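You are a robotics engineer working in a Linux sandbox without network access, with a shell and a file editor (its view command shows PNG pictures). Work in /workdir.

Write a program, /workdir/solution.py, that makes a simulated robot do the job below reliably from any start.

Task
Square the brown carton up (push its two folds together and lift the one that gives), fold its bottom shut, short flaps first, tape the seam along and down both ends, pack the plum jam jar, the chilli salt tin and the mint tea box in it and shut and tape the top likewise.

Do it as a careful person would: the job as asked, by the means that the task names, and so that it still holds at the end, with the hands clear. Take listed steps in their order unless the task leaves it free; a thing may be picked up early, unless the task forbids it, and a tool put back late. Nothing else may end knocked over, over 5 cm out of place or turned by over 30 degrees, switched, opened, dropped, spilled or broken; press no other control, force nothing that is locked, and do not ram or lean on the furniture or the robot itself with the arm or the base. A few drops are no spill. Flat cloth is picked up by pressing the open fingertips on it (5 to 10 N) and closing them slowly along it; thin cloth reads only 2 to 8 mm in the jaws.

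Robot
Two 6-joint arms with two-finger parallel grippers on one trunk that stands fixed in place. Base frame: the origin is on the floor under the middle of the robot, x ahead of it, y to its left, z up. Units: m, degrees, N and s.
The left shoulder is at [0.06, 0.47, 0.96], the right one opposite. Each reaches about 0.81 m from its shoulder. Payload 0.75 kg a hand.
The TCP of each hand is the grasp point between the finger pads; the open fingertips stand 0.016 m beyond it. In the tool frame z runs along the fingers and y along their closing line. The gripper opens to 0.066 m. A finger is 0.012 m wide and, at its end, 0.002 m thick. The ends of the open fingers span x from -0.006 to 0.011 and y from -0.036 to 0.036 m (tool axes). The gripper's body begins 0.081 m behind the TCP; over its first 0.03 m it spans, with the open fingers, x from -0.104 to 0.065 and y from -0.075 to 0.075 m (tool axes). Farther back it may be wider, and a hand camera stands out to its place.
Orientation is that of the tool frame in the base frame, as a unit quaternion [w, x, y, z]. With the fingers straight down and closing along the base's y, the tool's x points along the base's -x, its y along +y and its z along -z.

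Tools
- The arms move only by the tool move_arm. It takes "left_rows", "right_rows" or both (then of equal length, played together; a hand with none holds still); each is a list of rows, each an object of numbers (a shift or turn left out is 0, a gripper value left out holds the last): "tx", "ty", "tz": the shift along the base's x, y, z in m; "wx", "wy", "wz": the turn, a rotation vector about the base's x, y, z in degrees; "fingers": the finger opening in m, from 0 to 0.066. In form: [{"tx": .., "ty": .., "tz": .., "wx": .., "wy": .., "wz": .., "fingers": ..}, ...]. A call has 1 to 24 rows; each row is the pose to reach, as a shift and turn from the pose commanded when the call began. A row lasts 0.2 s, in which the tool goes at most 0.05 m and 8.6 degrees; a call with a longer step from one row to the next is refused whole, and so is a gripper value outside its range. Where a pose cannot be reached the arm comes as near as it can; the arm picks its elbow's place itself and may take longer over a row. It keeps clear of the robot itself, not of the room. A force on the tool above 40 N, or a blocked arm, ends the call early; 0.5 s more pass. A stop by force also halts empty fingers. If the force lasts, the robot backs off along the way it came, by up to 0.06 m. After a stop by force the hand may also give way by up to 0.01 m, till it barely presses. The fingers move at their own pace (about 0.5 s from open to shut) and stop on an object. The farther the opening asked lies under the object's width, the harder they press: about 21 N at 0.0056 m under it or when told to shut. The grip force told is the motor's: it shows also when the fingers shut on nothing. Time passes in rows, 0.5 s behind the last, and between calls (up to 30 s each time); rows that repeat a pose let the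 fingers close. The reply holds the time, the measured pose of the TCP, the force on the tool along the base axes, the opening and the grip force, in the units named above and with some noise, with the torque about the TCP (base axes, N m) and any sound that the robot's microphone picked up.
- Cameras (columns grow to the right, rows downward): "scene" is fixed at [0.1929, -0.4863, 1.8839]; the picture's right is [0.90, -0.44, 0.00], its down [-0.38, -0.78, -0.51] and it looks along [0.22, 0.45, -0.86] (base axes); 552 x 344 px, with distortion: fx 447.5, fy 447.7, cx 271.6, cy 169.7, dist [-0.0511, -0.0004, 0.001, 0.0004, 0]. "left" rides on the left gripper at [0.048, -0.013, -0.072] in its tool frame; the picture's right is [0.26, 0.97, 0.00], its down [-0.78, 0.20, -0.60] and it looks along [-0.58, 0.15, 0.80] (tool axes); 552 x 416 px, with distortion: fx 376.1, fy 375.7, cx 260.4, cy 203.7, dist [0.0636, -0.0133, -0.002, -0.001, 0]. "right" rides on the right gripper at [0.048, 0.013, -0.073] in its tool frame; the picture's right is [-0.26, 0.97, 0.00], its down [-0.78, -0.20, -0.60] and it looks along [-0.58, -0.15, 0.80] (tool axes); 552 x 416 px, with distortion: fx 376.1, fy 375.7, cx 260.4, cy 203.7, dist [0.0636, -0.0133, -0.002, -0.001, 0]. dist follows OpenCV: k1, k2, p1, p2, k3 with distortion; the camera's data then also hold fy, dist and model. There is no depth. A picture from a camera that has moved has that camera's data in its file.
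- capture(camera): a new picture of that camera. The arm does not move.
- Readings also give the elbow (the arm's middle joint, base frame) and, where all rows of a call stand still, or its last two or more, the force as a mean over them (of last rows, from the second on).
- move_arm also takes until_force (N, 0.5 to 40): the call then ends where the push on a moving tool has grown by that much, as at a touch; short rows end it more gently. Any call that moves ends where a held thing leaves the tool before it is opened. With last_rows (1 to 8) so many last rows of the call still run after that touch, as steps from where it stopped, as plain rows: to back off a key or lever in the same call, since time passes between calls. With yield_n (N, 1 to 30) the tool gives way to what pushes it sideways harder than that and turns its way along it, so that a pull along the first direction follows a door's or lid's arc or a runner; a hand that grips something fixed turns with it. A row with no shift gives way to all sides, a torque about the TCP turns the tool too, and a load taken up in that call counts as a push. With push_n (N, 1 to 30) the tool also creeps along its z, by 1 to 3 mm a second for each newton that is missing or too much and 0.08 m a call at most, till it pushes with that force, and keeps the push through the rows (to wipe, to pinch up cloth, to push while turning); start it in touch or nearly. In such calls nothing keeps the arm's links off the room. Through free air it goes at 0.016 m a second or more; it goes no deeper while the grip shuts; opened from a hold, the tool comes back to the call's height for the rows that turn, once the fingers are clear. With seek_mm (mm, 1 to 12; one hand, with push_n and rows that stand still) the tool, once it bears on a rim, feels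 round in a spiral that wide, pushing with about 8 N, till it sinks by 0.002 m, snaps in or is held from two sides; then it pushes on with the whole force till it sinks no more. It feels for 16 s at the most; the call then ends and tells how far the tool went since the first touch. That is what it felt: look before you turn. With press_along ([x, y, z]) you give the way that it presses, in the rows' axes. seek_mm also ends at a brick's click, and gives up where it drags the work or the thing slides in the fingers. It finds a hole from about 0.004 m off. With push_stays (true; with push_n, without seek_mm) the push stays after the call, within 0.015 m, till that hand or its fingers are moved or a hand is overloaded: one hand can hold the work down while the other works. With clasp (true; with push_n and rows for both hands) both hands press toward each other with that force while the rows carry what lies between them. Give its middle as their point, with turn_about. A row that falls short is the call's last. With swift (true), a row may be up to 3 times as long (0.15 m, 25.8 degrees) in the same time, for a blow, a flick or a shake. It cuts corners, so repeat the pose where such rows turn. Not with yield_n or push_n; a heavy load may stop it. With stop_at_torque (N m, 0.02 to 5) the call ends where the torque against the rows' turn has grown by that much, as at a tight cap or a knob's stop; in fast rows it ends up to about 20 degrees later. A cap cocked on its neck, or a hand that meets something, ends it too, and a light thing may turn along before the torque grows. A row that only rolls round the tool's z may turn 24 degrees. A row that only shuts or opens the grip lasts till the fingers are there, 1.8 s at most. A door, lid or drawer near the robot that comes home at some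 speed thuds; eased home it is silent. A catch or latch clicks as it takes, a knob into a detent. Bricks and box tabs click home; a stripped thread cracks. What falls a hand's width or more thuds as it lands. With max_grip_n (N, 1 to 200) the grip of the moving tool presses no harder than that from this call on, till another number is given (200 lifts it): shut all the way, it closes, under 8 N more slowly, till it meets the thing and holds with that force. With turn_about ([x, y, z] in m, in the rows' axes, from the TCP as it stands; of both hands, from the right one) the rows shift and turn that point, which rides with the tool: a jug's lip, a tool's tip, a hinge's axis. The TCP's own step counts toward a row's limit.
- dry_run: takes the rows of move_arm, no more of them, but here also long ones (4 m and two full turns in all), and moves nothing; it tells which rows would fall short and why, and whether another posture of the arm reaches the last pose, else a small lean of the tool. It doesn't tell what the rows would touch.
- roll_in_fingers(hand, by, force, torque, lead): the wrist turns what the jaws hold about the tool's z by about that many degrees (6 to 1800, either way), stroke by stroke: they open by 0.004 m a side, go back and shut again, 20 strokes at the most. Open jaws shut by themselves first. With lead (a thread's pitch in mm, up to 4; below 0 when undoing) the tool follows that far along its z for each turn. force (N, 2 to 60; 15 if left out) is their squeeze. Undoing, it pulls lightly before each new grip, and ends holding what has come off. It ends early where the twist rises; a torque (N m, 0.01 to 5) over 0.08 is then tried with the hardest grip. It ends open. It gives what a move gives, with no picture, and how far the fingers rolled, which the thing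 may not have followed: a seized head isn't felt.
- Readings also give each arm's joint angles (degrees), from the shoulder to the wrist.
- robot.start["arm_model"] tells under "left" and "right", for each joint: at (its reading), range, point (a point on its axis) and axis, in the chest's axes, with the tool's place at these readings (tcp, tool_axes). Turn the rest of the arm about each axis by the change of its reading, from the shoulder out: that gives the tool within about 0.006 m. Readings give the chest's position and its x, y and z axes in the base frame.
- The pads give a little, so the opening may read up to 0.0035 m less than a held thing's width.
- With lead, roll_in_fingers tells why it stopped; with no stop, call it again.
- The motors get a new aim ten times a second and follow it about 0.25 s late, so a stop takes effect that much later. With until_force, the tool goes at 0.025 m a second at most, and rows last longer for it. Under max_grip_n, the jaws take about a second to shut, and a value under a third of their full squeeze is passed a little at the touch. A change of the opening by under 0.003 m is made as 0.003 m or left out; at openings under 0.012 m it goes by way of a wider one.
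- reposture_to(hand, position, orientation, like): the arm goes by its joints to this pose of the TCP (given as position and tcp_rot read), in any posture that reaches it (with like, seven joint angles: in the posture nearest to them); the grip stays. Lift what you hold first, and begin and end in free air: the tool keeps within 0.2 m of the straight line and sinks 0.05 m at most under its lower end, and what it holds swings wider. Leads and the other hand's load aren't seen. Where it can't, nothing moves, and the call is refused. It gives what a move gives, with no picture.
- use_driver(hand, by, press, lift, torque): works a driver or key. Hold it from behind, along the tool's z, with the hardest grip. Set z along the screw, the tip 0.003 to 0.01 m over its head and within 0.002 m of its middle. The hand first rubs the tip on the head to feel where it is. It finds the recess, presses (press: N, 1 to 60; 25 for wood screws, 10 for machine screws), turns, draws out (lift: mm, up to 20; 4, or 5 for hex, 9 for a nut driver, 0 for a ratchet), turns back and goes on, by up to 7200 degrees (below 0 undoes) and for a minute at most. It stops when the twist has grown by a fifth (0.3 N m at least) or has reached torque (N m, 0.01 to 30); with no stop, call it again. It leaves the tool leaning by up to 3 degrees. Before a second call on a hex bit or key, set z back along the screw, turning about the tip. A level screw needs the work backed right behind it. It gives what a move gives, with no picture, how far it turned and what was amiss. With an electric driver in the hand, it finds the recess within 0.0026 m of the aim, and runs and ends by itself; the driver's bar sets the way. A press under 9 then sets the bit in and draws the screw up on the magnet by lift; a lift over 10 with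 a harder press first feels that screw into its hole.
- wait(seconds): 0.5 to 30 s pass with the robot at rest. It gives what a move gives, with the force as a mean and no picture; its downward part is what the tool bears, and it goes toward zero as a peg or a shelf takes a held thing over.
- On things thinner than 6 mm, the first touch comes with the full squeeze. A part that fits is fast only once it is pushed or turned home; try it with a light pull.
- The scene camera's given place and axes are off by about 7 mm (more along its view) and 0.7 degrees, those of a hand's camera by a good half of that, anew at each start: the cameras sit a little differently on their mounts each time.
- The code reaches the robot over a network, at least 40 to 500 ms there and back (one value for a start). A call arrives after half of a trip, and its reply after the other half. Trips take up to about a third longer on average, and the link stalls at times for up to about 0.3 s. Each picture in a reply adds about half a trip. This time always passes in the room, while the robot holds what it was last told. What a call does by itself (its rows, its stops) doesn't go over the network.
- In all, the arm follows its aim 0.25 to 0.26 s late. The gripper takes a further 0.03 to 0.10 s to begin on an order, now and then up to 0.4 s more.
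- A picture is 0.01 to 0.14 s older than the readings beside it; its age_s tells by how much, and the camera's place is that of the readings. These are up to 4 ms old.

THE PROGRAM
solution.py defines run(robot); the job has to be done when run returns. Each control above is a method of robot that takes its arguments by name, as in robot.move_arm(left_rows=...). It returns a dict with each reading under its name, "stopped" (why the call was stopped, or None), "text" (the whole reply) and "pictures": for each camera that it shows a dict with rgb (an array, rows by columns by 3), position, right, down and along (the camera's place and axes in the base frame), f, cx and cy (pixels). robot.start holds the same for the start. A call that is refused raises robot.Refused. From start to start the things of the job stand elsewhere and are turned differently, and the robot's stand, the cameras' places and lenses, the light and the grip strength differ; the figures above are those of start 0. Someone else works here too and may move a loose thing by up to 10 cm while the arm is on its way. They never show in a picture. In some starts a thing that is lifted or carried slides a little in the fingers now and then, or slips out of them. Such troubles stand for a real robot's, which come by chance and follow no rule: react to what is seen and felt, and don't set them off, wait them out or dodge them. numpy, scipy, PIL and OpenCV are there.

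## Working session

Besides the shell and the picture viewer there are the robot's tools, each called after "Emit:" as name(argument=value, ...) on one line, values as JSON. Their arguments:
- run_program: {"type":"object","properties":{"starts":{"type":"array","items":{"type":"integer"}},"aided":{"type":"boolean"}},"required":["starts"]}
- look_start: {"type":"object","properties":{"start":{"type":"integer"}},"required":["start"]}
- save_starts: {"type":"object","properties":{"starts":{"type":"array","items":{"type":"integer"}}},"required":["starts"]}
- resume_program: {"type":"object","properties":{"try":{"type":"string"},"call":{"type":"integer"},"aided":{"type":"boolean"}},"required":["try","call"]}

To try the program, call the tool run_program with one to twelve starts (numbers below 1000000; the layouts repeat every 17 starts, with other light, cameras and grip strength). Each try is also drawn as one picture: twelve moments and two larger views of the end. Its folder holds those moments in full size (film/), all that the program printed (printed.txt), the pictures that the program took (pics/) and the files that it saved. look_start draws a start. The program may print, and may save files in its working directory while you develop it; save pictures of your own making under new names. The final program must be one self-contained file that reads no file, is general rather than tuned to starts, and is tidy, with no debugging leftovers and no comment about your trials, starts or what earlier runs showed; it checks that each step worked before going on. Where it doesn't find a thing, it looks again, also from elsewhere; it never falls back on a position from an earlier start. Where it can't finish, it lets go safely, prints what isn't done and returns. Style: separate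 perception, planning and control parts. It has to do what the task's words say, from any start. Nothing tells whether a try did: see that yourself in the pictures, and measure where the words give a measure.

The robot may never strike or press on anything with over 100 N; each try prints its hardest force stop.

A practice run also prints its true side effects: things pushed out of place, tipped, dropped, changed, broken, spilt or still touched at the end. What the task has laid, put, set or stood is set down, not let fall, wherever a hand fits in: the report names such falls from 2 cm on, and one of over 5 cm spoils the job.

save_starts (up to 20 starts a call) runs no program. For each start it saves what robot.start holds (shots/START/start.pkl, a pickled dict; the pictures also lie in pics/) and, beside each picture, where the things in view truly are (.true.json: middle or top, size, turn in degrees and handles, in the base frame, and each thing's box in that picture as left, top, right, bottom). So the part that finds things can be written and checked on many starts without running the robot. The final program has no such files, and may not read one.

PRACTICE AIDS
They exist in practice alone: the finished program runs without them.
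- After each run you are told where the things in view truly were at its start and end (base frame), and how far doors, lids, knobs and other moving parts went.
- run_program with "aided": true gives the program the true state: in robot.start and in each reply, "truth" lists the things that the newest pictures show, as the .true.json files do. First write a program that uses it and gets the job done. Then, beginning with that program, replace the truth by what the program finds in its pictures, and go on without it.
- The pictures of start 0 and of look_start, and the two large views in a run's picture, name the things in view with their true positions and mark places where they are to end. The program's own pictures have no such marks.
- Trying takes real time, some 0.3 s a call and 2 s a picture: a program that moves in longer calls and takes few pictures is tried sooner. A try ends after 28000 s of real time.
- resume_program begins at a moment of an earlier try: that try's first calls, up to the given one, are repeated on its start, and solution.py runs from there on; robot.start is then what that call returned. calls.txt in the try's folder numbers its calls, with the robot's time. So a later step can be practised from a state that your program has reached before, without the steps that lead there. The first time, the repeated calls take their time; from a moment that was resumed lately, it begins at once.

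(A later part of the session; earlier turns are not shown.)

```bash
cd /workdir && sed -n 1,420p src/f_job.py
```

```text
# ======================================================================================
# The job
# ======================================================================================

VANTAGES = (0 * Z, -0.14 * X, 0.17 * Y, -0.17 * Y)      # where a hand looks for it, from that place
UNTAPED = {"near end": 3, "near half": 5, "far half": 5, "far end": 3}      # spots of the tape's path without tape


def require(condition, otherwise):
    if not condition:
        raise Trouble(otherwise)


class Bench:
    """Keeps track of the things on the table, and brings the hands to them."""

    def __init__(self, robot):
        self.arms = Arms(robot)
        self.eyes = Eyes(robot, self.arms)
        self.cartons = []               # what the carton may be like, the likeliest first
        self.gun, self.gun_home, self.hold = None, None, None
        self.gun_fell = False
        self.things = {}                # those that still stand outside
        self.packed = {}                # the slots of the others

    @property
    def carton(self):
        return self.cartons[0]

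    def expect(self, carton):
        self.cartons = [carton, self.carton]

    def obstacles(self, but=None):
        if self.gun is None:
            return [CLUTTER, leaflet_zone()]
        things = [self.carton, *self.things.values()] + ([] if self.hold else [self.gun])
        return [leaflet_zone(self.gun_home)] + [box for thing in things if thing is not but for box in thing.boxes()]

    def travel(self, targets, but=None):
        self.arms.travel(targets, self.obstacles(but))

    def step_aside(self, *hands):
        self.travel({hand: ASIDE for hand in hands})

    def locate(self, name, find, guesses, hands, spare):
        """Looks near the guesses and widely round them; then again, with a spare hand from several places."""
        found, share = track(find, self.eyes.views(hands), guesses)
        expected = any(np.linalg.norm(found.centre - guess.centre) < 2 * NEARBY for guess in guesses)
        if share > (SURE if hands or expected else CERTAIN):
            return found
        self.step_aside(*spare)
        for vantage in [found.centre] * int(share > SURE) + [guesses[0].centre + shift for shift in VANTAGES]:
            with suppress(OutOfReach):
                self.travel({spare[0]: overlooking(spare[0], vantage)})
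            found, share = track(find, self.eyes.views(spare[:1]), guesses)
            if share > SURE:
                return found
        raise Trouble(f"the {name} is not to be seen")

    def see_carton(self, hands=(LEFT, RIGHT), spare=(LEFT, RIGHT)):
        carton = self.locate("carton", find_carton, self.cartons, hands, spare)
        self.cartons = [carton if carton.attitude == "flat" else replace(carton, play=np.minimum(carton.play, 8))]

    def see_gun(self, hands=(LEFT,), spare=(LEFT,)):
        def find(views, gun, radius):
            if radius == NEARBY:
                return find_gun(views, gun, radius, 14)
            return best_fit(find_gun(views, replace(gun, flipped=side), 0.3, 180) for side in {False, self.gun_fell})

        self.gun = self.locate("tape gun", find, [self.gun], hands, spare)

    def see_thing(self, item, hands=(RIGHT,)):
        others = [thing for thing in self.things.values() if thing.item != item]
        others += [in_slot(self.carton, *packed) for packed in self.packed.items()]

        def find(views, thing, radius):
            return find_standing(views, thing, radius if radius == NEARBY else 0.33, others)

        self.things[item] = self.locate(item.name, find, [self.things[item]], hands, (RIGHT,))

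    def see_things(self):
        """Finds the things to pack. Of the two round ones, the tin is the one with the warmer top."""
        self.things = {}
        for item in ITEMS:
            self.things[item] = Standing(vec(0.45, -0.27, TRAY + item.height), 0, item)
            self.see_thing(item, ())
        jar, tin = ITEMS[:2]
        if self.things[jar].warmth > self.things[tin].warmth:
            self.things.update({item: Standing(vec(*self.things[other].centre[:2], TRAY + item.height), 0, item)
                                for item, other in ((jar, tin), (tin, jar))})
            self.see_thing(jar, ())
            self.see_thing(tin, ())

    def approach(self, hover, look):
        """Goes to the poses that hover() gives and looks from there, till the thing is where they expect it."""
        for _ in range(4):
            aims = hover()
            self.travel(aims)
            arrived = both(self.arms.goal)
            look()
            if all(np.linalg.norm(pose.p - aims[hand].p) < 0.015 for hand, pose in hover().items()):
                if any(np.linalg.norm(self.arms.goal(hand).p - arrived[hand].p) > 0.001 for hand in aims):
                    self.travel(hover())
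                return
        raise Trouble("a thing does not stay where it is")

    def approach_carton(self, hover):
        attitude = self.carton.attitude

        def look():
            self.see_carton()
            require(self.carton.attitude == attitude, "the carton does not lie as it did")

        self.approach(lambda: hover(self.carton), look)

    def see_flat(self):
        """Finds the flat carton. The scene camera is not used again if it misses what a hand's camera sees."""
        self.eyes.fixed = [SCENE]
        flat, share = find_flat(self.eyes.views(()))
        if share < CERTAIN:
            self.travel({LEFT: overlooking(LEFT, vec(0.42, 0.05, TABLE))})
            seen, sure = find_flat([self.eyes.view(LEFT)])
            if sure > share and (share < SURE or np.linalg.norm(seen.centre - flat.centre) > 0.06):
                flat, share, self.eyes.fixed = seen, sure, []
        require(share > SURE, "the flat carton is not to be seen")
        return flat

    def survey(self):
        """Finds all things, and learns the errors of the arms and cameras from views of the flat carton."""
        self.gun = None
        self.travel(both(lambda hand: PARKED))
        for hand in SIDE:
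            self.arms.reposture(hand, PARKED)
        flat, views = self.see_flat(), []
        for hand in SIDE:
            for q in calibration_postures(hand, flat):
                self.travel({hand: q})
                views.append(self.eyes.view(hand))
            self.travel({hand: PARKED})
        fixed = self.eyes.views(())
        if fixed:
            again, share = fit_pose(fixed, flat_shape, flat)
            require(share > SURE and np.linalg.norm(again.centre - flat.centre) < 0.003, "the carton has been moved")
        self.eyes.errors, flat = calibrate(fixed, views, flat)
        for hand in SIDE:
            self.arms.set_errors(hand, self.eyes.errors[hand][6:12], self.eyes.errors[hand][12:] / 1000)
        self.cartons = [flat]
        self.see_things()
        self.gun = self.locate("tape gun", lambda views, gun, _: find_gun(views, gun, 0.28, 60),
                               [Gun(vec(0.58, 0.32, GUN_HEIGHT), 0)], (), (LEFT,))


class Job(Bench):
    """The steps of the job. Each looks first at what is left to do, so that it can be tried again."""

    def __init__(self, robot):
        super().__init__(robot)
        self.slots, self.carried = None, None
        self.bare = None                # how many spots in each part of the tape's path lack tape

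    # ---- The tape gun ----

    def grip_handle(self, grasp):
        """Takes the gun's handle in a grip so light that the gun can swing in it."""
        arms = self.arms
        arms.move(LEFT, shifted(grasp, 0.045 * Z))
        arms.settle(LEFT)
        arms.move(LEFT, grasp, speed=0.012)
        arms.settle(LEFT)
        arms.grip([LEFT], 0.0, max_grip_n=13)
        require(0.016 < arms.width(LEFT) < 0.028, "the fingers have missed the tape gun's handle")

    def release_handle(self, place):
        self.arms.grip([LEFT], 0.05)
        self.gun, self.hold = place, None
        self.arms.shift({LEFT: 0.05 * Z}, speed=0.012)

    def take_gun(self):
        """Lifts the gun, which swings down till its handle rests against the hand."""
        arms = self.arms
        self.approach(lambda: {LEFT: gun_hover(gun_grasp(self.gun))}, self.see_gun)
        self.gun_home = self.gun_home or self.gun
        self.grip_handle(gun_grasp(self.gun))
        self.set_hold(HANGING)
        arms.shift({LEFT: 0.165 * Z}, speed=0.01)
        arms.grip([LEFT], 0.0, max_grip_n=200)
        require(arms.width(LEFT) > 0.016, "the tape gun has left the hand")

    def set_hold(self, hold):
        self.hold = hold
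        self.arms.carry(LEFT, gun_load(hold))

    def put_gun(self, place):
        """Lays the gun down nose first; it swings back in the fingers as the handle sinks."""
        arms, skew = self.arms, wrap(heading(gun_grasp(place).R[:, 0]) - place.yaw)
        middle = place.point(*GUN_MIDDLE)
        place = Gun(middle + rz(skew) @ (place.centre - middle), place.yaw + skew)
        end = gun_grasp(place)._replace(opening=0.0)
        self.travel({LEFT: shifted(end, place.axes @ vec(0.02, 0, 0.16))})
        arms.move(LEFT, shifted(end, place.axes @ vec(0.02, 0, 0.11)))
        arms.settle(LEFT)
        arms.move(LEFT, shifted(end, place.axes @ vec(0.008, 0, 0.05)), speed=0.008)
        arms.carry(LEFT, NO_LOAD._replace(weight=2.0))
        arms.move(LEFT, end, speed=0.006)
        arms.carry(LEFT, NO_LOAD)
        arms.move(LEFT, end)
        self.release_handle(place)
        arms.move(LEFT, gun_hover(gun_grasp(place)))
        self.see_gun()

    def recover_gun(self):
        """Finds the fallen gun, and sees to it that the left hand can take it again."""
        def overlook():
            return {LEFT: overlooking(LEFT, self.gun.point(*GUN_MIDDLE))}

        self.see_gun(())
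        self.approach(overlook, self.see_gun)
        if not handy(self.gun, self.obstacles(but=self.gun)):
            self.relay_gun()
            self.approach(overlook, self.see_gun)
        require(handy(self.gun, self.obstacles(but=self.gun)), "the tape gun does not lie ready to hand")
        self.gun_fell = False

    def relay_gun(self):
        """Lifts the gun by the end of its handle till it dangles, and lays it out the right way up."""
        arms = self.arms
        grasp, laying = relaying(self.gun, self.obstacles(but=self.gun))
        self.travel({LEFT: shifted(grasp, 0.1 * Z)})
        self.grip_handle(grasp)
        arms.carry(LEFT, DANGLING)
        arms.shift({LEFT: 0.3 * Z}, speed=0.015)
        self.travel({LEFT: laying[0]}, but=self.gun)
        arms.carry(LEFT, NO_LOAD._replace(weight=2.0))
        arms.move(LEFT, *laying, speed=0.012)
        arms.carry(LEFT, NO_LOAD)
        self.release_handle(GUN_REST)

    # ---- Squaring the carton up and standing it bottom up ----

    def lay_out(self):
        """Drags the flat carton to where there is room to square it."""
        arms = self.arms
        for _ in range(5):
            place, crowded = squaring_place(self.carton, self.gun, self.things.values())
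            if crowded and np.linalg.norm(self.gun.centre - GUN_REST.centre) > 0.03:
                self.take_gun()
                self.put_gun(GUN_REST)
                continue
            if (np.abs(self.carton.centre - place.centre) < (0.009, 0.015, 1)).all() and abs(wrap(self.carton.yaw)) < 4.5:
                return
            self.approach_carton(lambda flat: raised(dragging(drag_stroke(flat, place))[0], 0.05))
            stroke = drag_stroke(self.carton, place)
            steps, press = dragging(stroke), both(lambda hand: -4 * Z)
            arms.follow([raised(steps[0], 0.008)])
            arms.follow(steps[:1], speed=0.005, push=press)
            self.expect(stroke[-1])
            arms.follow(steps[1:], speed=0.01, push=press)
            arms.shift(both(lambda hand: 0.005 * Z))
            arms.shift(both(lambda hand: 0.05 * Z))
            self.see_carton()
        raise Trouble("the flat carton does not follow the fingers")

    def feel_table(self, flat):
        """Sets both hands' fingertips on the table beside the flat carton, which tells their true height."""
        arms = self.arms
        step = {LEFT: pinning(flat, 0.018, 0.001), RIGHT: shifted(hooking(flat, 2), flat.axes @ vec(0, -0.016, -0.001))}
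        arms.follow([raised(step, 0.014)])
        arms.settle(LEFT, RIGHT)
        arms.follow([step], speed=0.005, push=both(lambda hand: -5.5 * Z))
        for hand in SIDE:
            arms.arm[hand].base = arms.arm[hand].base + arms.lack(hand)[2] * Z
        arms.follow([{LEFT: pinning(flat, 0.012, 0.0075), RIGHT: step[RIGHT]}], speed=0.005)
        arms.settle(LEFT)

    def pin(self, flat):
        """Slides the left fingertips against the upper layer's edge and presses the lower layer down."""
        arms = self.arms
        for height in (0.0075, 0.009, 0.006):
            arms.move(LEFT, pinning(flat, 0.012, height), speed=0.005)
            arms.settle(LEFT)
            arms.move(LEFT, pinning(flat, -0.003, height), speed=0.004)
            arms.move(LEFT, pinning(flat, -0.003, 0.0045), push=-8.3 * Z)
            if abs(arms.lack(LEFT)[2]) < 0.002:
                return
            arms.move(LEFT, pinning(flat, -0.003, 0.014))
        raise Trouble("the left fingertips find no hold on the flat carton's lower layer")

    def square_up(self):
        arms = self.arms
        self.see_carton(())
        if self.carton.attitude == "flat":
            self.lay_out()
            self.approach_carton(lambda flat: raised({LEFT: pinning(flat, 0.018, 0), RIGHT: hooking(flat, 2)}, 0.06))
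            flat = self.carton
            require(abs(flat.centre[0] - SQUARING_X) < 0.025 and abs(flat.yaw) < 10, "the flat carton has been moved")
            self.feel_table(flat)
            self.pin(flat)
            arms.move(RIGHT, hooking(flat, 2), speed=0.004, push=hook_push(flat, 0))
            flat = replace(flat, centre=flat.centre - arms.lack(RIGHT)[1] * Y)
            self.expect(opened(flat, 90))
            for start, end in zip((2, 8, 15, 30, 60), (8, 15, 30, 60, 90)):
                arms.move(RIGHT, *(hooking(flat, angle) for angle in np.linspace(start, end, 4)),
                          speed=0.007, push=hook_push(flat, end))
            arms.move(RIGHT, *(hooking(flat, angle) for angle in np.linspace(90, 135, 8)), speed=0.01, push=vec(0, 1, -3))
            arms.wait(13)
            arms.shift({LEFT: 0.005 * Z})
            arms.move(LEFT, pinning(flat, 0.016, 0.012), pinning(flat, 0.03, 0.08), speed=0.012)
            arms.move(RIGHT, *(hooking(flat, angle) for angle in np.linspace(135, 78, 8)), speed=0.012)
            arms.shift({RIGHT: vec(0, -0.02, 0.04)})
            self.see_carton()
        require(self.carton.attitude == "lying" and abs(self.carton.shear) < 12, "the carton has not opened square")

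    def stand_up(self):
        arms = self.arms
        self.see_carton()
        if self.carton.attitude == "lying":
            self.approach_carton(lambda carton: pinching(carton, 0, 0.05, 0.04))
            arms.follow([pinching(self.carton, 0, 0.05)], speed=0.015)
            arms.grip(SIDE, 0.0, max_grip_n=200)
            steps, stood = standing_up(self.carton)
            self.expect(stood)
            arms.follow(steps, speed=0.025)
            arms.follow([pinching(stood, 90, 0.0)], speed=0.008)
            arms.grip(SIDE, 0.04)
            arms.follow([pinching_from_above(stood, 0.04), raised(pinching_from_above(stood, 0.04), 0.04)])
            self.see_carton()
        require(self.carton.attitude == "bottom up", "the carton does not stand")
        self.bring_to_work()

    def bring_to_work(self):
        """Carries the standing carton by its upright flaps to the work place."""
        arms = self.arms
        self.approach_carton(lambda carton: raised(pinching_from_above(carton, 0.04), 0.04))
        arms.follow([pinching_from_above(self.carton, 0.04)], speed=0.015)
        arms.grip(SIDE, 0.0, max_grip_n=200)
        steps = spinning(self.carton)
        self.expect(moved_to(self.carton, WORK, 1, self.carton.centre[2]))
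        arms.follow(steps, speed=0.02)
        arms.grip(SIDE, 0.04)
        arms.shift(both(lambda hand: 0.04 * Z))
        self.see_carton()
        require(self.carton.attitude == "bottom up", "the carton has fallen over")

    def centre_carton(self):
        """Takes the standing carton to its work place between the fingertips, if it is not near enough."""
        arms = self.arms
        require(self.carton.attitude in PLACES, "the carton has fallen over")
        if not strayed(self.carton):
            return
        self.approach_carton(lambda carton: raised(holding_ends(carton, 0.045), 0.03))
        carton, place = self.carton, PLACES[self.carton.attitude]
        arms.follow([holding_ends(carton, 0.012)], speed=0.02)
        arms.settle(LEFT, RIGHT)
        self.expect(moved_to(carton, place, 1, carton.centre[2]))
        for share, lift in ((0, 0), (0, 0.008), (0.25, 0.008), (0.5, 0.008), (0.75, 0.008), (1, 0.008), (1, 0)):
            moved = moved_to(carton, place, share, carton.centre[2] + lift)
            arms.follow([holding_ends(moved, 0)], speed=0.008, turn=4,
                        push=both(lambda hand: moved.axes @ Y * -7 * SIDE[hand]))
        arms.follow([holding_ends(self.carton, 0.012)], speed=0.005)
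        arms.follow([raised(holding_ends(self.carton, 0.06), 0.06)])
        self.see_carton()
        require(not strayed(self.carton), "the carton is not at its work place")

    # ---- Folding ----

    def fold_short_bottom(self):
        """Folds the short flaps so far in that they spring back to about level."""
        arms = self.arms
        self.approach_carton(lambda carton: raised(overfolding(carton, 0, 0.025), 0.04))
        carton = self.carton
        arms.follow([overfolding(carton, 0, 0.014)])
        self.cartons = [replace(carton, upper=(88, 88, 0, 0), play=(40, 40, 8, 8))]
        arms.follow([overfolding(carton, angle) for angle in np.linspace(0, 170, 12)], speed=0.02)
        arms.wait(6)
        arms.follow([overfolding(carton, angle) for angle in np.linspace(170, 70, 6)], speed=0.02)
        arms.follow([raised(overfolding(carton, 50), 0.07)])
        self.see_carton()
        require(min(self.carton.upper[:2]) > 65, "the short flaps do not stay down")

    def shut_bottom(self):
        """The right hand props the empty carton, low on the outer flap, while the left one folds the inner."""
        arms = self.arms
        if max(self.carton.upper[2:]) < 25 and min(self.carton.upper[:2]) < 65:
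            self.fold_short_bottom()

        def hover(carton):
            return {LEFT: before_long(carton, LEFT), RIGHT: propping(carton, 0, 0.024)}

        self.approach_carton(lambda carton: raised(hover(carton), 0.04))
        carton = self.carton
        arms.follow([hover(carton)])
        arms.settle(LEFT, RIGHT)
        self.cartons = [replace(carton, upper=(90, 90, 45, 45), play=(0, 0, 48, 48))]
        for inner, outer, prop in ((15, 3, 2.7), (30, 7, 3.4), (45, 11, 4.2), (60, 12, 4), (75, 10, 2)):
            inner = max(inner, rest_angle(carton, LEFT))
            arms.follow([{LEFT: folding_long(carton, LEFT, inner), RIGHT: propping(carton, outer)}], speed=0.01,
                        push={LEFT: flap_push(carton, LEFT, inner), RIGHT: carton.axes @ X * -prop})
        arms.follow([{LEFT: folding_long(carton, LEFT, 90, 0.055), RIGHT: propping(carton, 4, 0.012)}], speed=0.008,
                    push={LEFT: -13 * Z})
        self.fold_outer(carton)

    def shut_top(self):
        """The right hand holds the short flaps down till the inner long flap covers them."""
        arms = self.arms
        straddle = max(self.carton.upper[2:]) < 25
        if straddle:
            self.tuck_short_top()
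        carton = self.carton
        self.travel({LEFT: shifted(before_long(carton, LEFT), 0.03 * Z)})
        arms.move(LEFT, before_long(carton, LEFT))
        arms.settle(LEFT)
        arms.move(LEFT, *(folding_long(carton, LEFT, angle, np.interp(angle, [30, 60], [0.06, 0.04]))
                          for angle in np.linspace(rest_angle(carton, LEFT), 72, 9)), speed=0.012, push=-2 * Z)
        self.cartons = [replace(carton, upper=(90, 90, 50, carton.upper[OUTER]), play=(0, 0, 48, 48))]
        if straddle:
            arms.shift({RIGHT: carton.axes @ vec(0.012, -0.004, 0.04)}, speed=0.012)
            arms.move(RIGHT, shifted(arms.goal(RIGHT), carton.axes @ vec(0.04, -0.04, 0.075))._replace(opening=0.0))
        arms.move(LEFT, *(folding_long(carton, LEFT, angle, 0.052) for angle in (80, 90)), speed=0.012, push=-10 * Z)
```

```bash
cd /workdir && sed -n 421,790p src/f_job.py
```

```text
        self.travel({RIGHT: shifted(before_long(carton, RIGHT), 0.05 * Z)})
        self.fold_outer(carton)

    def tuck_short_top(self):
        arms = self.arms

        def hover(carton):
            return tucking(carton, min(*carton.upper[:2], 40), 0.02)

        self.approach_carton(lambda carton: raised(hover(carton), 0.045))
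        carton = self.carton
        arms.follow([hover(carton)])
        arms.settle(LEFT, RIGHT)
        self.cartons = [replace(carton, upper=(60, 60, *carton.upper[2:]), play=(48, 48, 8, 8))]
        arms.follow([tucking(carton, angle) for angle in np.linspace(min(*carton.upper[:2], 40), 104, 10)],
                    speed=0.012, push=both(lambda hand: -2 * Z))
        arms.follow([{LEFT: tucking(carton, 104, radius=0.04, along=-0.005)[LEFT], RIGHT: straddling(carton, 0.004)}],
                    speed=0.008, push={LEFT: -6 * Z, RIGHT: -3 * Z})
        arms.move(RIGHT, straddling(carton, 0.014), speed=0.005, push=-9 * Z)
        arms.shift({LEFT: carton.axes @ vec(0, 0.03, 0.03)})
        arms.shift({LEFT: carton.axes @ vec(0, 0.04, 0.07)})

    def fold_outer(self, carton):
        """The left fingers pin the carton while the right ones fold the outer flap and take over both long flaps."""
        arms = self.arms
        arms.move(RIGHT, before_long(carton, RIGHT))
        for angle in np.linspace(rest_angle(carton, RIGHT), 68, 5)[1:]:
            arms.move(RIGHT, folding_long(carton, RIGHT, angle), speed=0.012, push=flap_push(carton, RIGHT, angle))
            require(np.linalg.norm(arms.lack(RIGHT)) < 0.024, "the outer flap does not give")
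        arms.move(RIGHT, barring(carton, height=0.018), speed=0.008, push=carton.axes @ vec(-4, 0, -7))
        arms.move(RIGHT, barring(carton), speed=0.008, push=-13 * Z)
        arms.shift({LEFT: 0.012 * Z})
        arms.shift({LEFT: carton.axes @ vec(-0.06, 0.03, 0.08)})
        self.press_bar(carton)
        self.see_carton((LEFT,), (LEFT,))

    def press_bar(self, carton):
        self.arms.move(RIGHT, barring(carton), speed=0.008, push=-17 * Z)
        require(abs(self.arms.lack(RIGHT)[2]) < 0.012, "the long flaps do not go down")
        self.cartons = [replace(carton, upper=SHUT, play=(0, 0, 0, 0))]

    # ---- Taping ----

    def roll(self, stations, ahead=0.0, down=0.0, across=0.0, speed=0.006, turn=4):
        """Takes the roller through (along, height, lean) stations, pushing ahead and down with so many newtons."""
        self.arms.move(LEFT, *(rolling(self.hold, self.carton, *station, across) for station in stations),
                       push=self.carton.axes @ vec(0, ahead, -down), speed=speed, turn=turn)
        require(self.arms.width(LEFT) > 0.016, "the tape gun has left the hand")

    def roller(self, hand=None):
        """Where the roller is over the top: across the seam, along it and above it."""
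        hand = hand or self.arms.pose(LEFT)
        return (hand.p + hand.R @ self.hold.roller - self.carton.on_top(0, 0)) @ self.carton.axes

    def correct_roller(self, error):
        """Takes the roller to be farther across, along and up by that much than was thought."""
        shift = self.arms.goal(LEFT).R.T @ self.carton.axes @ error
        self.set_hold(self.hold._replace(roller=self.hold.roller + shift))

    def see_roller(self):
        """Finds the seam, and the roller as it presses on the top, with the right camera. Tells whether it did."""
        view, (across, along, _) = self.eyes.view(RIGHT, [RIGHT]), self.roller()
        roller, share = find_roller(view, self.carton.on_top(across, along, ROLLER), self.arms.pose(LEFT).R @ self.hold.axes)
        seen, sure = find_seam(view, self.carton)
        if min(share - 0.15, sure) < SURE:
            return False
        self.correct_roller(((roller - seen.centre) @ seen.axes[:, 0] - self.roller(self.arms.goal(LEFT))[0]) * X)
        return True

    def aim_roller(self):
        """Sets the roller down lightly beside the seam, to feel and see how the gun hangs."""
        self.travel({LEFT: rolling(self.hold, self.carton, -0.075, 0.05, 0, -0.057)})
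        self.roll([(-0.07, 0.024, 0)], across=-0.057, speed=0.012)
        self.roll([(-0.067, ROLLER, 0)], 0, 5.5, -0.057)
        for along, across in ((-0.063, -0.057), (-0.058, -0.066), (-0.054, -0.05)):
            self.correct_roller((self.roller()[2] - ROLLER) * -Z)
            self.roll([(along, ROLLER, 0)], 0, 5.5, across)
            if self.see_roller():
                return
        raise Trouble("the roller is not to be seen by the seam")

    def lay(self, part, start, stations, ahead, down):
        """Rolls through stations; if no tape is heard to unwind, again, harder and a little to each side."""
        self.arms.heard = ""
        for harder, across in ((1, 0), (1.2, 0.007), (1.2, -0.007)):
            if start or across:
                self.roll([start or stations[0]], 0, 0 if start else 3, across, 0.012)
            self.roll(stations[:1], ahead * harder, down * harder, across)
            self.roll(stations[1:], ahead * harder, down * harder, across)
            if "rip" in self.arms.heard or not self.bare[part]:
                self.correct_roller(-across * X)
                return True
        return False

    def tape_near_end(self):
        """Sticks the tape's end to the near wall and takes the roller round the edge."""
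        self.roll([(-0.07, 0.03, 0)], across=self.roller()[0], speed=0.012)
        self.roll([(-0.145, 0.03, 0), (-0.14, -0.04, 0)], speed=0.025)
        self.correct_roller(0.005 * X)          # a push on this wall turns the gun aside in the fingers
        self.lay("near end", (-0.134, -0.05, 0), [(-WALL, -0.05, 0), (-WALL, -0.008, 0)], 8.5, -0.5)
        self.roll([(-WALL, 0.0, 0)], 3, -1)
        self.roll([(-0.122, 0.025, 0)])
        stuck = False
        for along in (-0.095, -0.087, -0.079):
            stuck |= self.lay("near half", (along, 0.025, 0), [(along, ROLLER, 0), (-0.068, ROLLER, 0)], 0, 9)
            if self.roller()[1] > -0.092:
                break
            self.roll([(-0.105, 0.03, 0)])      # the roller has caught on the edge
        require(self.roller()[1] > -0.092, "the roller does not get onto the top")
        require(stuck or self.carton.taped, "the tape does not stick to the top")
        self.correct_roller((self.roller()[2] - ROLLER) * -Z)
        self.cartons = [replace(self.carton, taped=True)]

    def tape_seam(self):
        """The right fingers make way for the roller, and come back behind it."""
        arms = self.arms
        arms.shift({RIGHT: 0.008 * Z})
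        arms.move(RIGHT, barring(self.carton, -0.014, 0.025, 0.03), barring(self.carton, -0.025, 0.018, 0.065), speed=0.02)
        self.see_roller()
        arms.move(RIGHT, barring(self.carton, -0.04, 0.045, 0.07))
        self.lay("near half", None, [(-0.068, ROLLER, 0), (0, ROLLER, 10)], 0, 9)
        require(self.roller()[2] > -0.002, "the roller has left the top")
        self.lay("far half", None, [(0, ROLLER, 10), (0.075, ROLLER, 22), (0.09, ROLLER, 28)], 0, 9)
        arms.move(RIGHT, barring(self.carton, -0.025, 0.02, -0.018), speed=0.025)
        arms.move(RIGHT, barring(self.carton, -0.025, 0, -0.018), speed=0.008, push=-17 * Z)

    def tape_far_end(self):
        """Rolls round the far edge and down the wall, then tips the blade onto the tape."""
        self.roll([(0.102, ROLLER, 35)], 0, 10)
        self.roll([(0.112, ROLLER, 42)], 0, 5)
        self.roll([(0.122, 0.006, 50), (0.126, -0.007, 58)], 0, 1.3)
        self.roll([(WALL, -0.008, 60)], -8.5, 0)
        pried = float(np.clip(WALL - self.roller()[1], 0, 0.016))       # the wall turns the gun in the fingers

        def height(wanted, lean):
            return wanted + 1.7 * pried * sind(lean)

        self.lay("far end", None, [(WALL, min(height(-0.024, 60), -0.008), 60), (WALL, height(-0.057, 60), 60)], -8.5, 0)
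        self.arms.heard = ""
        for lean in (48, 41, 35, 29, 23):
            self.roll([(WALL - pried, height(-0.054, lean), lean)], -4.2, 0.5, turn=3)
            if "snap" in self.arms.heard:
                break
        self.roll([(0.15, -0.04, 35)], speed=0.008)
        self.roll([(0.165, 0.04, 30)], speed=0.015)

    def see_shut(self):
        """Looks at the carton, whose long flaps may have sprung open if they were shut."""
        if min(self.carton.upper) > 80:
            self.cartons = [self.carton, replace(self.carton, upper=(90, 90, 38, 38), play=(0, 0, 40, 40), taped=False)]
        self.see_carton()

    def lacking_tape(self):
        """Looks at the carton from both ends, and names the parts of the seam that want tape."""
        self.approach(lambda: both(lambda hand: inspecting(hand, self.carton)), self.see_shut)
        self.bare = find_bare(self.eyes.views(SIDE), self.carton) if self.carton.taped else UNTAPED
        return [part for part, spots in self.bare.items() if spots]

    def close(self, shut, gun_place):
        """Shuts the upper flaps and tapes them, as far as that is still to do."""
        self.see_shut()
        self.centre_carton()
        if self.carton.taped and not self.lacking_tape():
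            return
        if self.carton.taped:
            self.approach_carton(lambda carton: {RIGHT: barring(carton, height=0.04)})
            self.press_bar(self.carton)
        else:
            self.bare = UNTAPED
            shut()
        self.take_gun()
        self.aim_roller()
        self.tape_near_end()
        self.tape_seam()
        self.tape_far_end()
        self.arms.shift({RIGHT: 0.008 * Z})
        self.arms.shift({RIGHT: 0.06 * Z})
        self.put_gun(gun_place or self.gun_home)
        lacking = self.lacking_tape()
        require(not lacking, "tape is lacking at the " + " and the ".join(lacking))

    def close_bottom(self):
        self.close(self.shut_bottom, GUN_REST)

    def close_top(self):
        self.close(self.shut_top, None)

    # ---- Turning over and packing ----

    def turn_over(self):
        arms = self.arms
        self.see_carton()
        if self.carton.attitude == "bottom up":
            self.centre_carton()
            self.step_aside(LEFT, RIGHT)
            middle, yaw, _, slope = turning_over(self.carton)[0]
            hover = clasping(middle + 0.13 * Z, yaw, 0, slope, 0.04)
            arms.reposture(RIGHT, arms.posture(RIGHT, hover[RIGHT], flipped=True))
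            self.approach(lambda: {LEFT: hover[LEFT]}, lambda: self.see_carton(spare=(LEFT,)))
            require(np.linalg.norm((self.carton.centre - middle)[:2]) < 0.015, "the carton has been moved")
            stages = turning_over(self.carton)
            arms.follow([clasping(*stages[0], 0.016)])
            arms.settle(LEFT, RIGHT)
            self.expect(replace(PACKING, shear=-self.carton.shear, play=(8, 8, 8, 8)))
            for stage in stages:
                arms.follow([clasping(*stage, 0.001)], speed=0.008, turn=5,
                            push=both(lambda hand: -7 * SIDE[hand] * rz(stage[1]) @ Y))
            middle, yaw, turned, slope = stages[-1]
            arms.follow([clasping(middle, yaw, turned, slope, 0.012)], speed=0.005)
            arms.follow([clasping(middle + 0.065 * Z, yaw, turned, -25, 0.025),
                         clasping(middle + 0.17 * Z, yaw, turned, -30, 0.05)])
            arms.reposture(RIGHT, ASIDE)
            self.see_carton()
        require(self.carton.attitude == "upright", "the carton has not turned over")

    def spread_flaps(self):
        """Bends the top flaps outwards, to make room for the hand."""
        arms = self.arms
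        self.centre_carton()
        for walls in (SHORT_FLAP, LONG_FLAP):
            self.approach_carton(lambda carton: raised(spreading(carton, walls, 17), 0.06))
            carton = self.carton
            arms.follow([spreading(carton, walls, 17)])
            bent_out = np.isin(range(4), list(walls.values()))
            self.cartons = [replace(carton, upper=tuple(np.where(bent_out, -24, carton.upper)), play=tuple(4 + 20 * bent_out))]
            arms.follow([spreading(carton, walls, angle) for angle in np.linspace(0, -65, 5)], speed=0.01)
            arms.follow([spreading(carton, walls, angle) for angle in np.linspace(-40, 0, 4)], speed=0.015)
            arms.shift(both(lambda hand: 0.06 * Z))
        self.step_aside(LEFT, RIGHT)
        self.cartons = [replace(self.carton, play=(28, 28, 28, 28))]
        self.see_carton(())
        require(max(self.carton.upper) < -8, "the top flaps do not stay spread")

    def pick(self, item):
        arms = self.arms

        def grasp():
            thing = self.things[item]
            return thing_grasp(thing, self.slots[item].tilt, self.obstacles(but=thing))

        self.approach(lambda: {RIGHT: drawn_back(grasp().pose, 0.118 - item.height)}, lambda: self.see_thing(item))
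        taken = grasp()
        arms.move(RIGHT, shifted(taken.pose, 0.035 * Z))
        arms.settle(RIGHT)
        arms.move(RIGHT, taken.pose, speed=0.012)
        arms.grip([RIGHT], 0.0, max_grip_n=item.grip)
        require(0.044 < arms.width(RIGHT) < 0.056, f"the fingers have missed the {item.name}")
        self.carried = taken
        arms.carry(RIGHT, thing_load(self.things.pop(item), taken.pose))
        arms.shift({RIGHT: 0.08 * Z}, speed=0.015)

    def set_down(self, place):
        """Stands the carried thing at a place below the hand."""
        arms, pose = self.arms, setting(self.carried, place)
        arms.move(RIGHT, shifted(pose, 0.075 * Z), speed=0.025)
        arms.settle(RIGHT)
        arms.move(RIGHT, shifted(pose, 0.012 * Z), speed=0.012)
        arms.carry(RIGHT, NO_LOAD)
        arms.move(RIGHT, shifted(pose, -0.001 * Z), speed=0.005)
        arms.grip([RIGHT], OPEN)
        self.things[place.item], self.carried = place, None
        arms.move(RIGHT, shifted(arms.goal(RIGHT), 0.03 * Z), drawn_back(arms.goal(RIGHT), 0.058), speed=0.015)

    def pack(self, item):
        def slot():
            return in_slot(self.carton, item, self.slots[item])

        def packed():
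            return np.linalg.norm((self.things[item].centre - slot().centre)[:2]) < 0.014

        self.slots = self.slots or share_slots(self.things.values())
        self.see_carton((), (RIGHT,))
        self.centre_carton()
        self.see_thing(item, ())
        if not packed():
            self.pick(item)
            self.approach(lambda: {RIGHT: shifted(setting(self.carried, slot()), 0.17 * Z)},
                          lambda: self.see_carton((RIGHT,), (LEFT,)))
            self.set_down(slot())
            self.see_thing(item)
            require(packed(), f"the {item.name} does not stand in its place in the carton")
            self.arms.shift({RIGHT: 0.11 * Z})
        del self.things[item]
        self.packed[item] = self.slots[item]

    def return_gun(self):
        middle = self.gun.point(*GUN_MIDDLE) - self.gun_home.point(*GUN_MIDDLE)
        if np.linalg.norm(middle) > 0.04 or abs(wrap(self.gun.yaw - self.gun_home.yaw)) > 26:
            self.take_gun()
            self.put_gun(self.gun_home)

    def finish(self):
        self.travel(both(lambda hand: PARKED))

    def steps(self):
        return [("finding the things", self.survey),
                ("squaring the carton up", self.square_up),
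                ("standing it bottom up", self.stand_up),
                ("shutting and taping its bottom", self.close_bottom),
                ("turning it over", self.turn_over),
                ("spreading its top flaps", self.spread_flaps),
                *((f"packing the {item.name}", lambda item=item: self.pack(item)) for item in ITEMS),
                ("shutting and taping its top", self.close_top),
                ("putting the tape gun back", self.return_gun),
                ("taking the hands away", self.finish)]

    def note_losses(self):
        """Takes what has left a hand to lie beneath it."""
        arms = self.arms
        if self.carried and arms.width(RIGHT) < 0.04:
            thing, self.carried = self.carried.thing, None
            self.things[thing.item] = replace(thing, centre=vec(*arms.pose(RIGHT).p[:2], thing.centre[2]))
        if arms.arm[LEFT].load.weight and arms.width(LEFT) < 0.014:
            self.gun, self.hold, self.gun_fell = Gun(vec(*arms.pose(LEFT).p[:2], GUN_HEIGHT), 0), None, True

    def let_go(self):
        """Takes the hands off the carton and clear of it, sets down what they hold and picks up a fallen gun."""
        arms = self.arms
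        self.note_losses()
        laden = [hand for hand, load in ((LEFT, self.hold), (RIGHT, self.carried)) if load]
        free = [hand for hand in SIDE if hand not in laden]
        for hand in free:
            arms.carry(hand, NO_LOAD)
        gripping = [hand for hand in free if 0.001 < arms.width(hand) < 0.06]
        if gripping:
            arms.follow([{hand: arms.goal(hand)._replace(opening=min(OPEN, arms.width(hand) + 0.03)) for hand in gripping}])
        with suppress(OutOfReach):
            arms.shift(both(lambda hand: 0.01 * Z if hand in laden else -0.06 * arms.goal(hand).R[:, 2]), speed=0.012)
        for hand in SIDE:
            if arms.pose(hand).p[2] < 1.0:
                arms.shift({hand: (1.0 - arms.pose(hand).p[2]) * Z}, speed=0.02)
        for hand in free:
            arms.reposture(hand, ASIDE)
        if self.hold:
            self.put_gun(GUN_REST)
        if self.carried:
            self.travel({RIGHT: shifted(self.carried.pose._replace(opening=0.0), 0.1 * Z)})
            self.set_down(self.carried.thing)
        for hand in laden:
            arms.reposture(hand, ASIDE)
        if self.gun_fell:
            self.recover_gun()

    def succeeds(self, name, action):
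        try:
            action()
        except (Trouble, self.arms.robot.Refused) as trouble:
            print(f"Trouble in {name}: {trouble}.")
            return False
        return True

    def attempt(self, name, step):
        """Tries a step, letting go after each failure. Tells whether it was done."""
        for _ in range(4):
            if self.succeeds(name, step):
                return True
            if not any(self.succeeds("letting go", self.let_go) for _ in range(3)):
                break
        return False


def run(robot):
    job = Job(robot)
    steps = job.steps()
    while steps and job.attempt(*steps[0]):
        steps.pop(0)
    print("Not done: " + "; ".join(name for name, _ in steps) + "." if steps else "The job is done.")
```

```bash
cd /workdir && cat src/e_control.py
```

```text
# ======================================================================================
# Control
# ======================================================================================

FRICTION = vec(0.2, 0.7, 0.4, 0.2, 0.14, 0.33)      # degrees by which each joint trails its aim
STIFFNESS = vec(100, 250, 250, 58, 120, 28)        # N m for a radian


def sag(hand, q):
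    """How far the arm's own weight turns each joint, with the opposite sign."""
    _, R, joints, axes = chain(hand, q)
    upper, fore, tool = rz(-SIDE[hand] * q[0]) @ ry(q[1]), unit(joints[3] - joints[2]), R[:, 2]
    levers = np.array([0 * Z, 1.13 * upper[:, 2] + 0.12 * upper[:, 0] + 0.52 * fore + 0.2 * tool,
                       0.53 * fore + 0.1 * tool, 0.64 * tool - 0.06 * R[:, 0], 0.33 * tool - 0.04 * R[:, 0], 0 * Z])
    return (axes * np.cross(levers, Z)).sum(1)


@dataclass
class Arm:
    """What an arm was last told, and what is known of its errors and its load."""
    hand: str
    goal: np.ndarray                    # true joint angles aimed at
    opening: float
    offsets: np.ndarray                 # true less read joint angles
    way: np.ndarray                     # the way each joint last moved, from -1 to 1
    bias: np.ndarray                    # correction learnt in this posture
    base: np.ndarray                    # true less modelled place of the whole arm
    push: np.ndarray                    # force that it is meant to exert
    load: Load = NO_LOAD
    sent: Pose = None                   # pose last commanded

    def command(self):
        """Pose to command so that the soft arm comes to rest at its goal and exerts its push."""
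        q, R, weight = self.goal, forward(self.hand, self.goal).R, self.load.weight * Z
        moment = np.cross(R @ self.load.centre, weight) + np.cross(R @ self.load.contact, self.push)
        give = np.degrees(jacobian(self.hand, q).T @ np.r_[weight + self.push, moment] / STIFFNESS)
        return forward(self.hand, q - self.offsets + sag(self.hand, q) + FRICTION * self.way + self.bias + give)


class Arms:
    """Moves both arms by true poses."""

    def __init__(self, robot):
        self.robot, self.reply, self.heard = robot, robot.start, ""
        self.arm = {hand: Arm(hand, self.read(hand), OPEN, *np.zeros((3, 6)), *np.zeros((2, 3))) for hand in SIDE}
        for arm in self.arm.values():
            arm.sent = arm.command()

    def read(self, hand):
        return np.delete(self.reply[hand + "_joint angles"], 2)

    def joints(self, hand):
        return self.read(hand) + self.arm[hand].offsets

    def width(self, hand):
        return self.reply[hand + "_gripper_width"]

    def force(self, hand):
        return vec(*self.reply[hand + "_contact_force"])

    def pose(self, hand):
        return shifted(forward(hand, self.joints(hand), self.width(hand)), self.arm[hand].base)

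    def goal(self, hand):
        return shifted(forward(hand, self.arm[hand].goal, self.arm[hand].opening), self.arm[hand].base)

    def lack(self, hand):
        """From where a hand is to where it is meant to be."""
        return self.goal(hand).p - self.pose(hand).p

    def parts(self, hand):
        arm = self.arm[hand]
        return [part + arm.base for part in arm_parts(hand, self.joints(hand), self.width(hand), arm.load.parts)]

    def set_errors(self, hand, offsets, base):
        arm = self.arm[hand]
        arm.goal, arm.offsets, arm.base = arm.goal + offsets - arm.offsets, offsets, base

    def carry(self, hand, load):
        self.arm[hand].load = load

    def note(self, reply):
        self.reply = reply
        self.heard += "".join(line for line in reply["text"].split("\n") if line.startswith("heard"))

    def wait(self, seconds):
        self.note(self.robot.wait(seconds=seconds))

    def play(self, rows, push=None, **options):
        """Sends rows of (joint angles, opening), split where a row would be too long. A push builds up gently."""
        orders = []
        state = {hand: replace(self.arm[hand]) for hand in rows[0]}
        changes = {hand: (push or {}).get(hand, 0 * Z) - arm.push for hand, arm in state.items()}
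        ramp = 1 + int(max(map(np.linalg.norm, changes.values())) / 3)
        for number, row in enumerate(rows + rows[-1:] * (ramp - len(rows))):
            before, state = state, {hand: replace(arm) for hand, arm in state.items()}
            for hand, arm in state.items():
                q, arm.opening = row[hand]
                arm.way, arm.goal = np.clip(arm.way + (q - arm.goal) / 0.15, -1, 1), q
                arm.push = arm.push + changes[hand] / ramp * (number < ramp)
                arm.sent = arm.command()
            count = 1 + int(max(max(np.linalg.norm(arm.sent.p - before[hand].sent.p) / 0.048,
                                    np.linalg.norm(to_rotvec(arm.sent.R @ before[hand].sent.R.T)) / 8.3)
                                for hand, arm in state.items()))
            orders += [{hand: replace(arm, sent=between(before[hand].sent, arm.sent, index / count))
                        for hand, arm in state.items()} for index in range(1, count + 1)]
        for first in range(0, len(orders), 21):
            self.send(orders[first:first + 21], options)

    def send(self, orders, options):
        keys = ("tx", "ty", "tz", "wx", "wy", "wz", "fingers")
        rows = {}
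        for hand in orders[0]:
            origin = self.arm[hand].sent
            rows[hand + "_rows"] = [
                dict(zip(keys, map(float, (*arm.sent.p - origin.p, *to_rotvec(arm.sent.R @ origin.R.T), arm.opening))))
                for arm in (order[hand] for order in orders)]
        self.note(self.robot.move_arm(**rows, **options))
        self.arm.update(orders[-1])
        if self.reply["stopped"] or "out of reach" in self.reply["text"]:
            for hand in orders[0]:
                arm = self.arm[hand]
                arm.goal, arm.push = self.joints(hand), 0 * Z
                arm.sent = arm.command()
            raise Trouble(f"a move was cut short: {self.reply['stopped'] or 'out of reach'}")

    def follow(self, steps, speed=0.035, turn=7, push=None, **options):
        """Takes the hands through steps of poses, at so many metres and degrees a row."""
        start = {hand: self.arm[hand].goal for hand in steps[0]}
        steps = [{hand: shifted(pose, -self.arm[hand].base) for hand, pose in step.items()} for step in steps]
        self.play(sample_motion(start, steps, speed, turn), push, **options)

    def move(self, hand, *poses, push=None, **options):
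        self.follow([{hand: pose} for pose in poses], push=None if push is None else {hand: push}, **options)

    def shift(self, shifts, **options):
        self.follow([{hand: shifted(self.goal(hand), shift) for hand, shift in shifts.items()}], **options)

    def grip(self, hands, opening, **options):
        self.play([{hand: (self.arm[hand].goal, opening) for hand in hands}], **options)

    def settle(self, *hands):
        """Works off what the joints lack of their aim. For free air only."""
        for _ in range(3):
            late = [hand for hand in hands if np.linalg.norm(self.lack(hand)) > 0.0015]
            if not late:
                return
            for hand in late:
                arm = self.arm[hand]
                lack = arm.goal - self.joints(hand)
                lack[np.abs(lack) < 0.06] = 0
                arm.way = np.where(lack, np.sign(lack), arm.way)
                arm.bias = np.clip(arm.bias + 0.8 * lack, -0.8, 0.8)
            self.play([{hand: (self.arm[hand].goal, self.arm[hand].opening) for hand in late}])

    def reposture(self, hand, q):
        """Goes to joint angles by an absolute command, after which the commanded pose is known again."""
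        arm = replace(self.arm[hand], goal=q, way=np.sign(q - self.arm[hand].goal), bias=np.zeros(6), push=0 * Z)
        sent = arm.command()
        x, y, z, w = map(float, Rotation.from_matrix(sent.R).as_quat())
        self.note(self.robot.reposture_to(hand=hand, position=sent.p.tolist(), orientation=[w, x, y, z],
                                          like=np.insert(q, 2, 0).tolist()))
        self.arm[hand] = replace(arm, sent=sent)
        if self.reply["stopped"]:
            raise Trouble(f"a move was cut short: {self.reply['stopped']}")

    def posture(self, hand, pose, flipped=False):
        return postures(hand, reachable(hand, shifted(pose, -self.arm[hand].base)))[flipped]

    def travel(self, targets, boxes):
        """Takes each hand round the boxes to a pose or to joint angles."""
        ends = {hand: self.posture(hand, end) if isinstance(end, Pose) else end for hand, end in targets.items()}
        bodies = {hand: Body(arm.goal, getattr(targets.get(hand), "opening", arm.opening), arm.load)
                  for hand, arm in self.arm.items()}
        for rows in plan_travel(bodies, ends, ROOM + boxes):
            for hand in rows[0]:
                self.arm[hand].bias = np.zeros(6)
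            self.play(rows)
```

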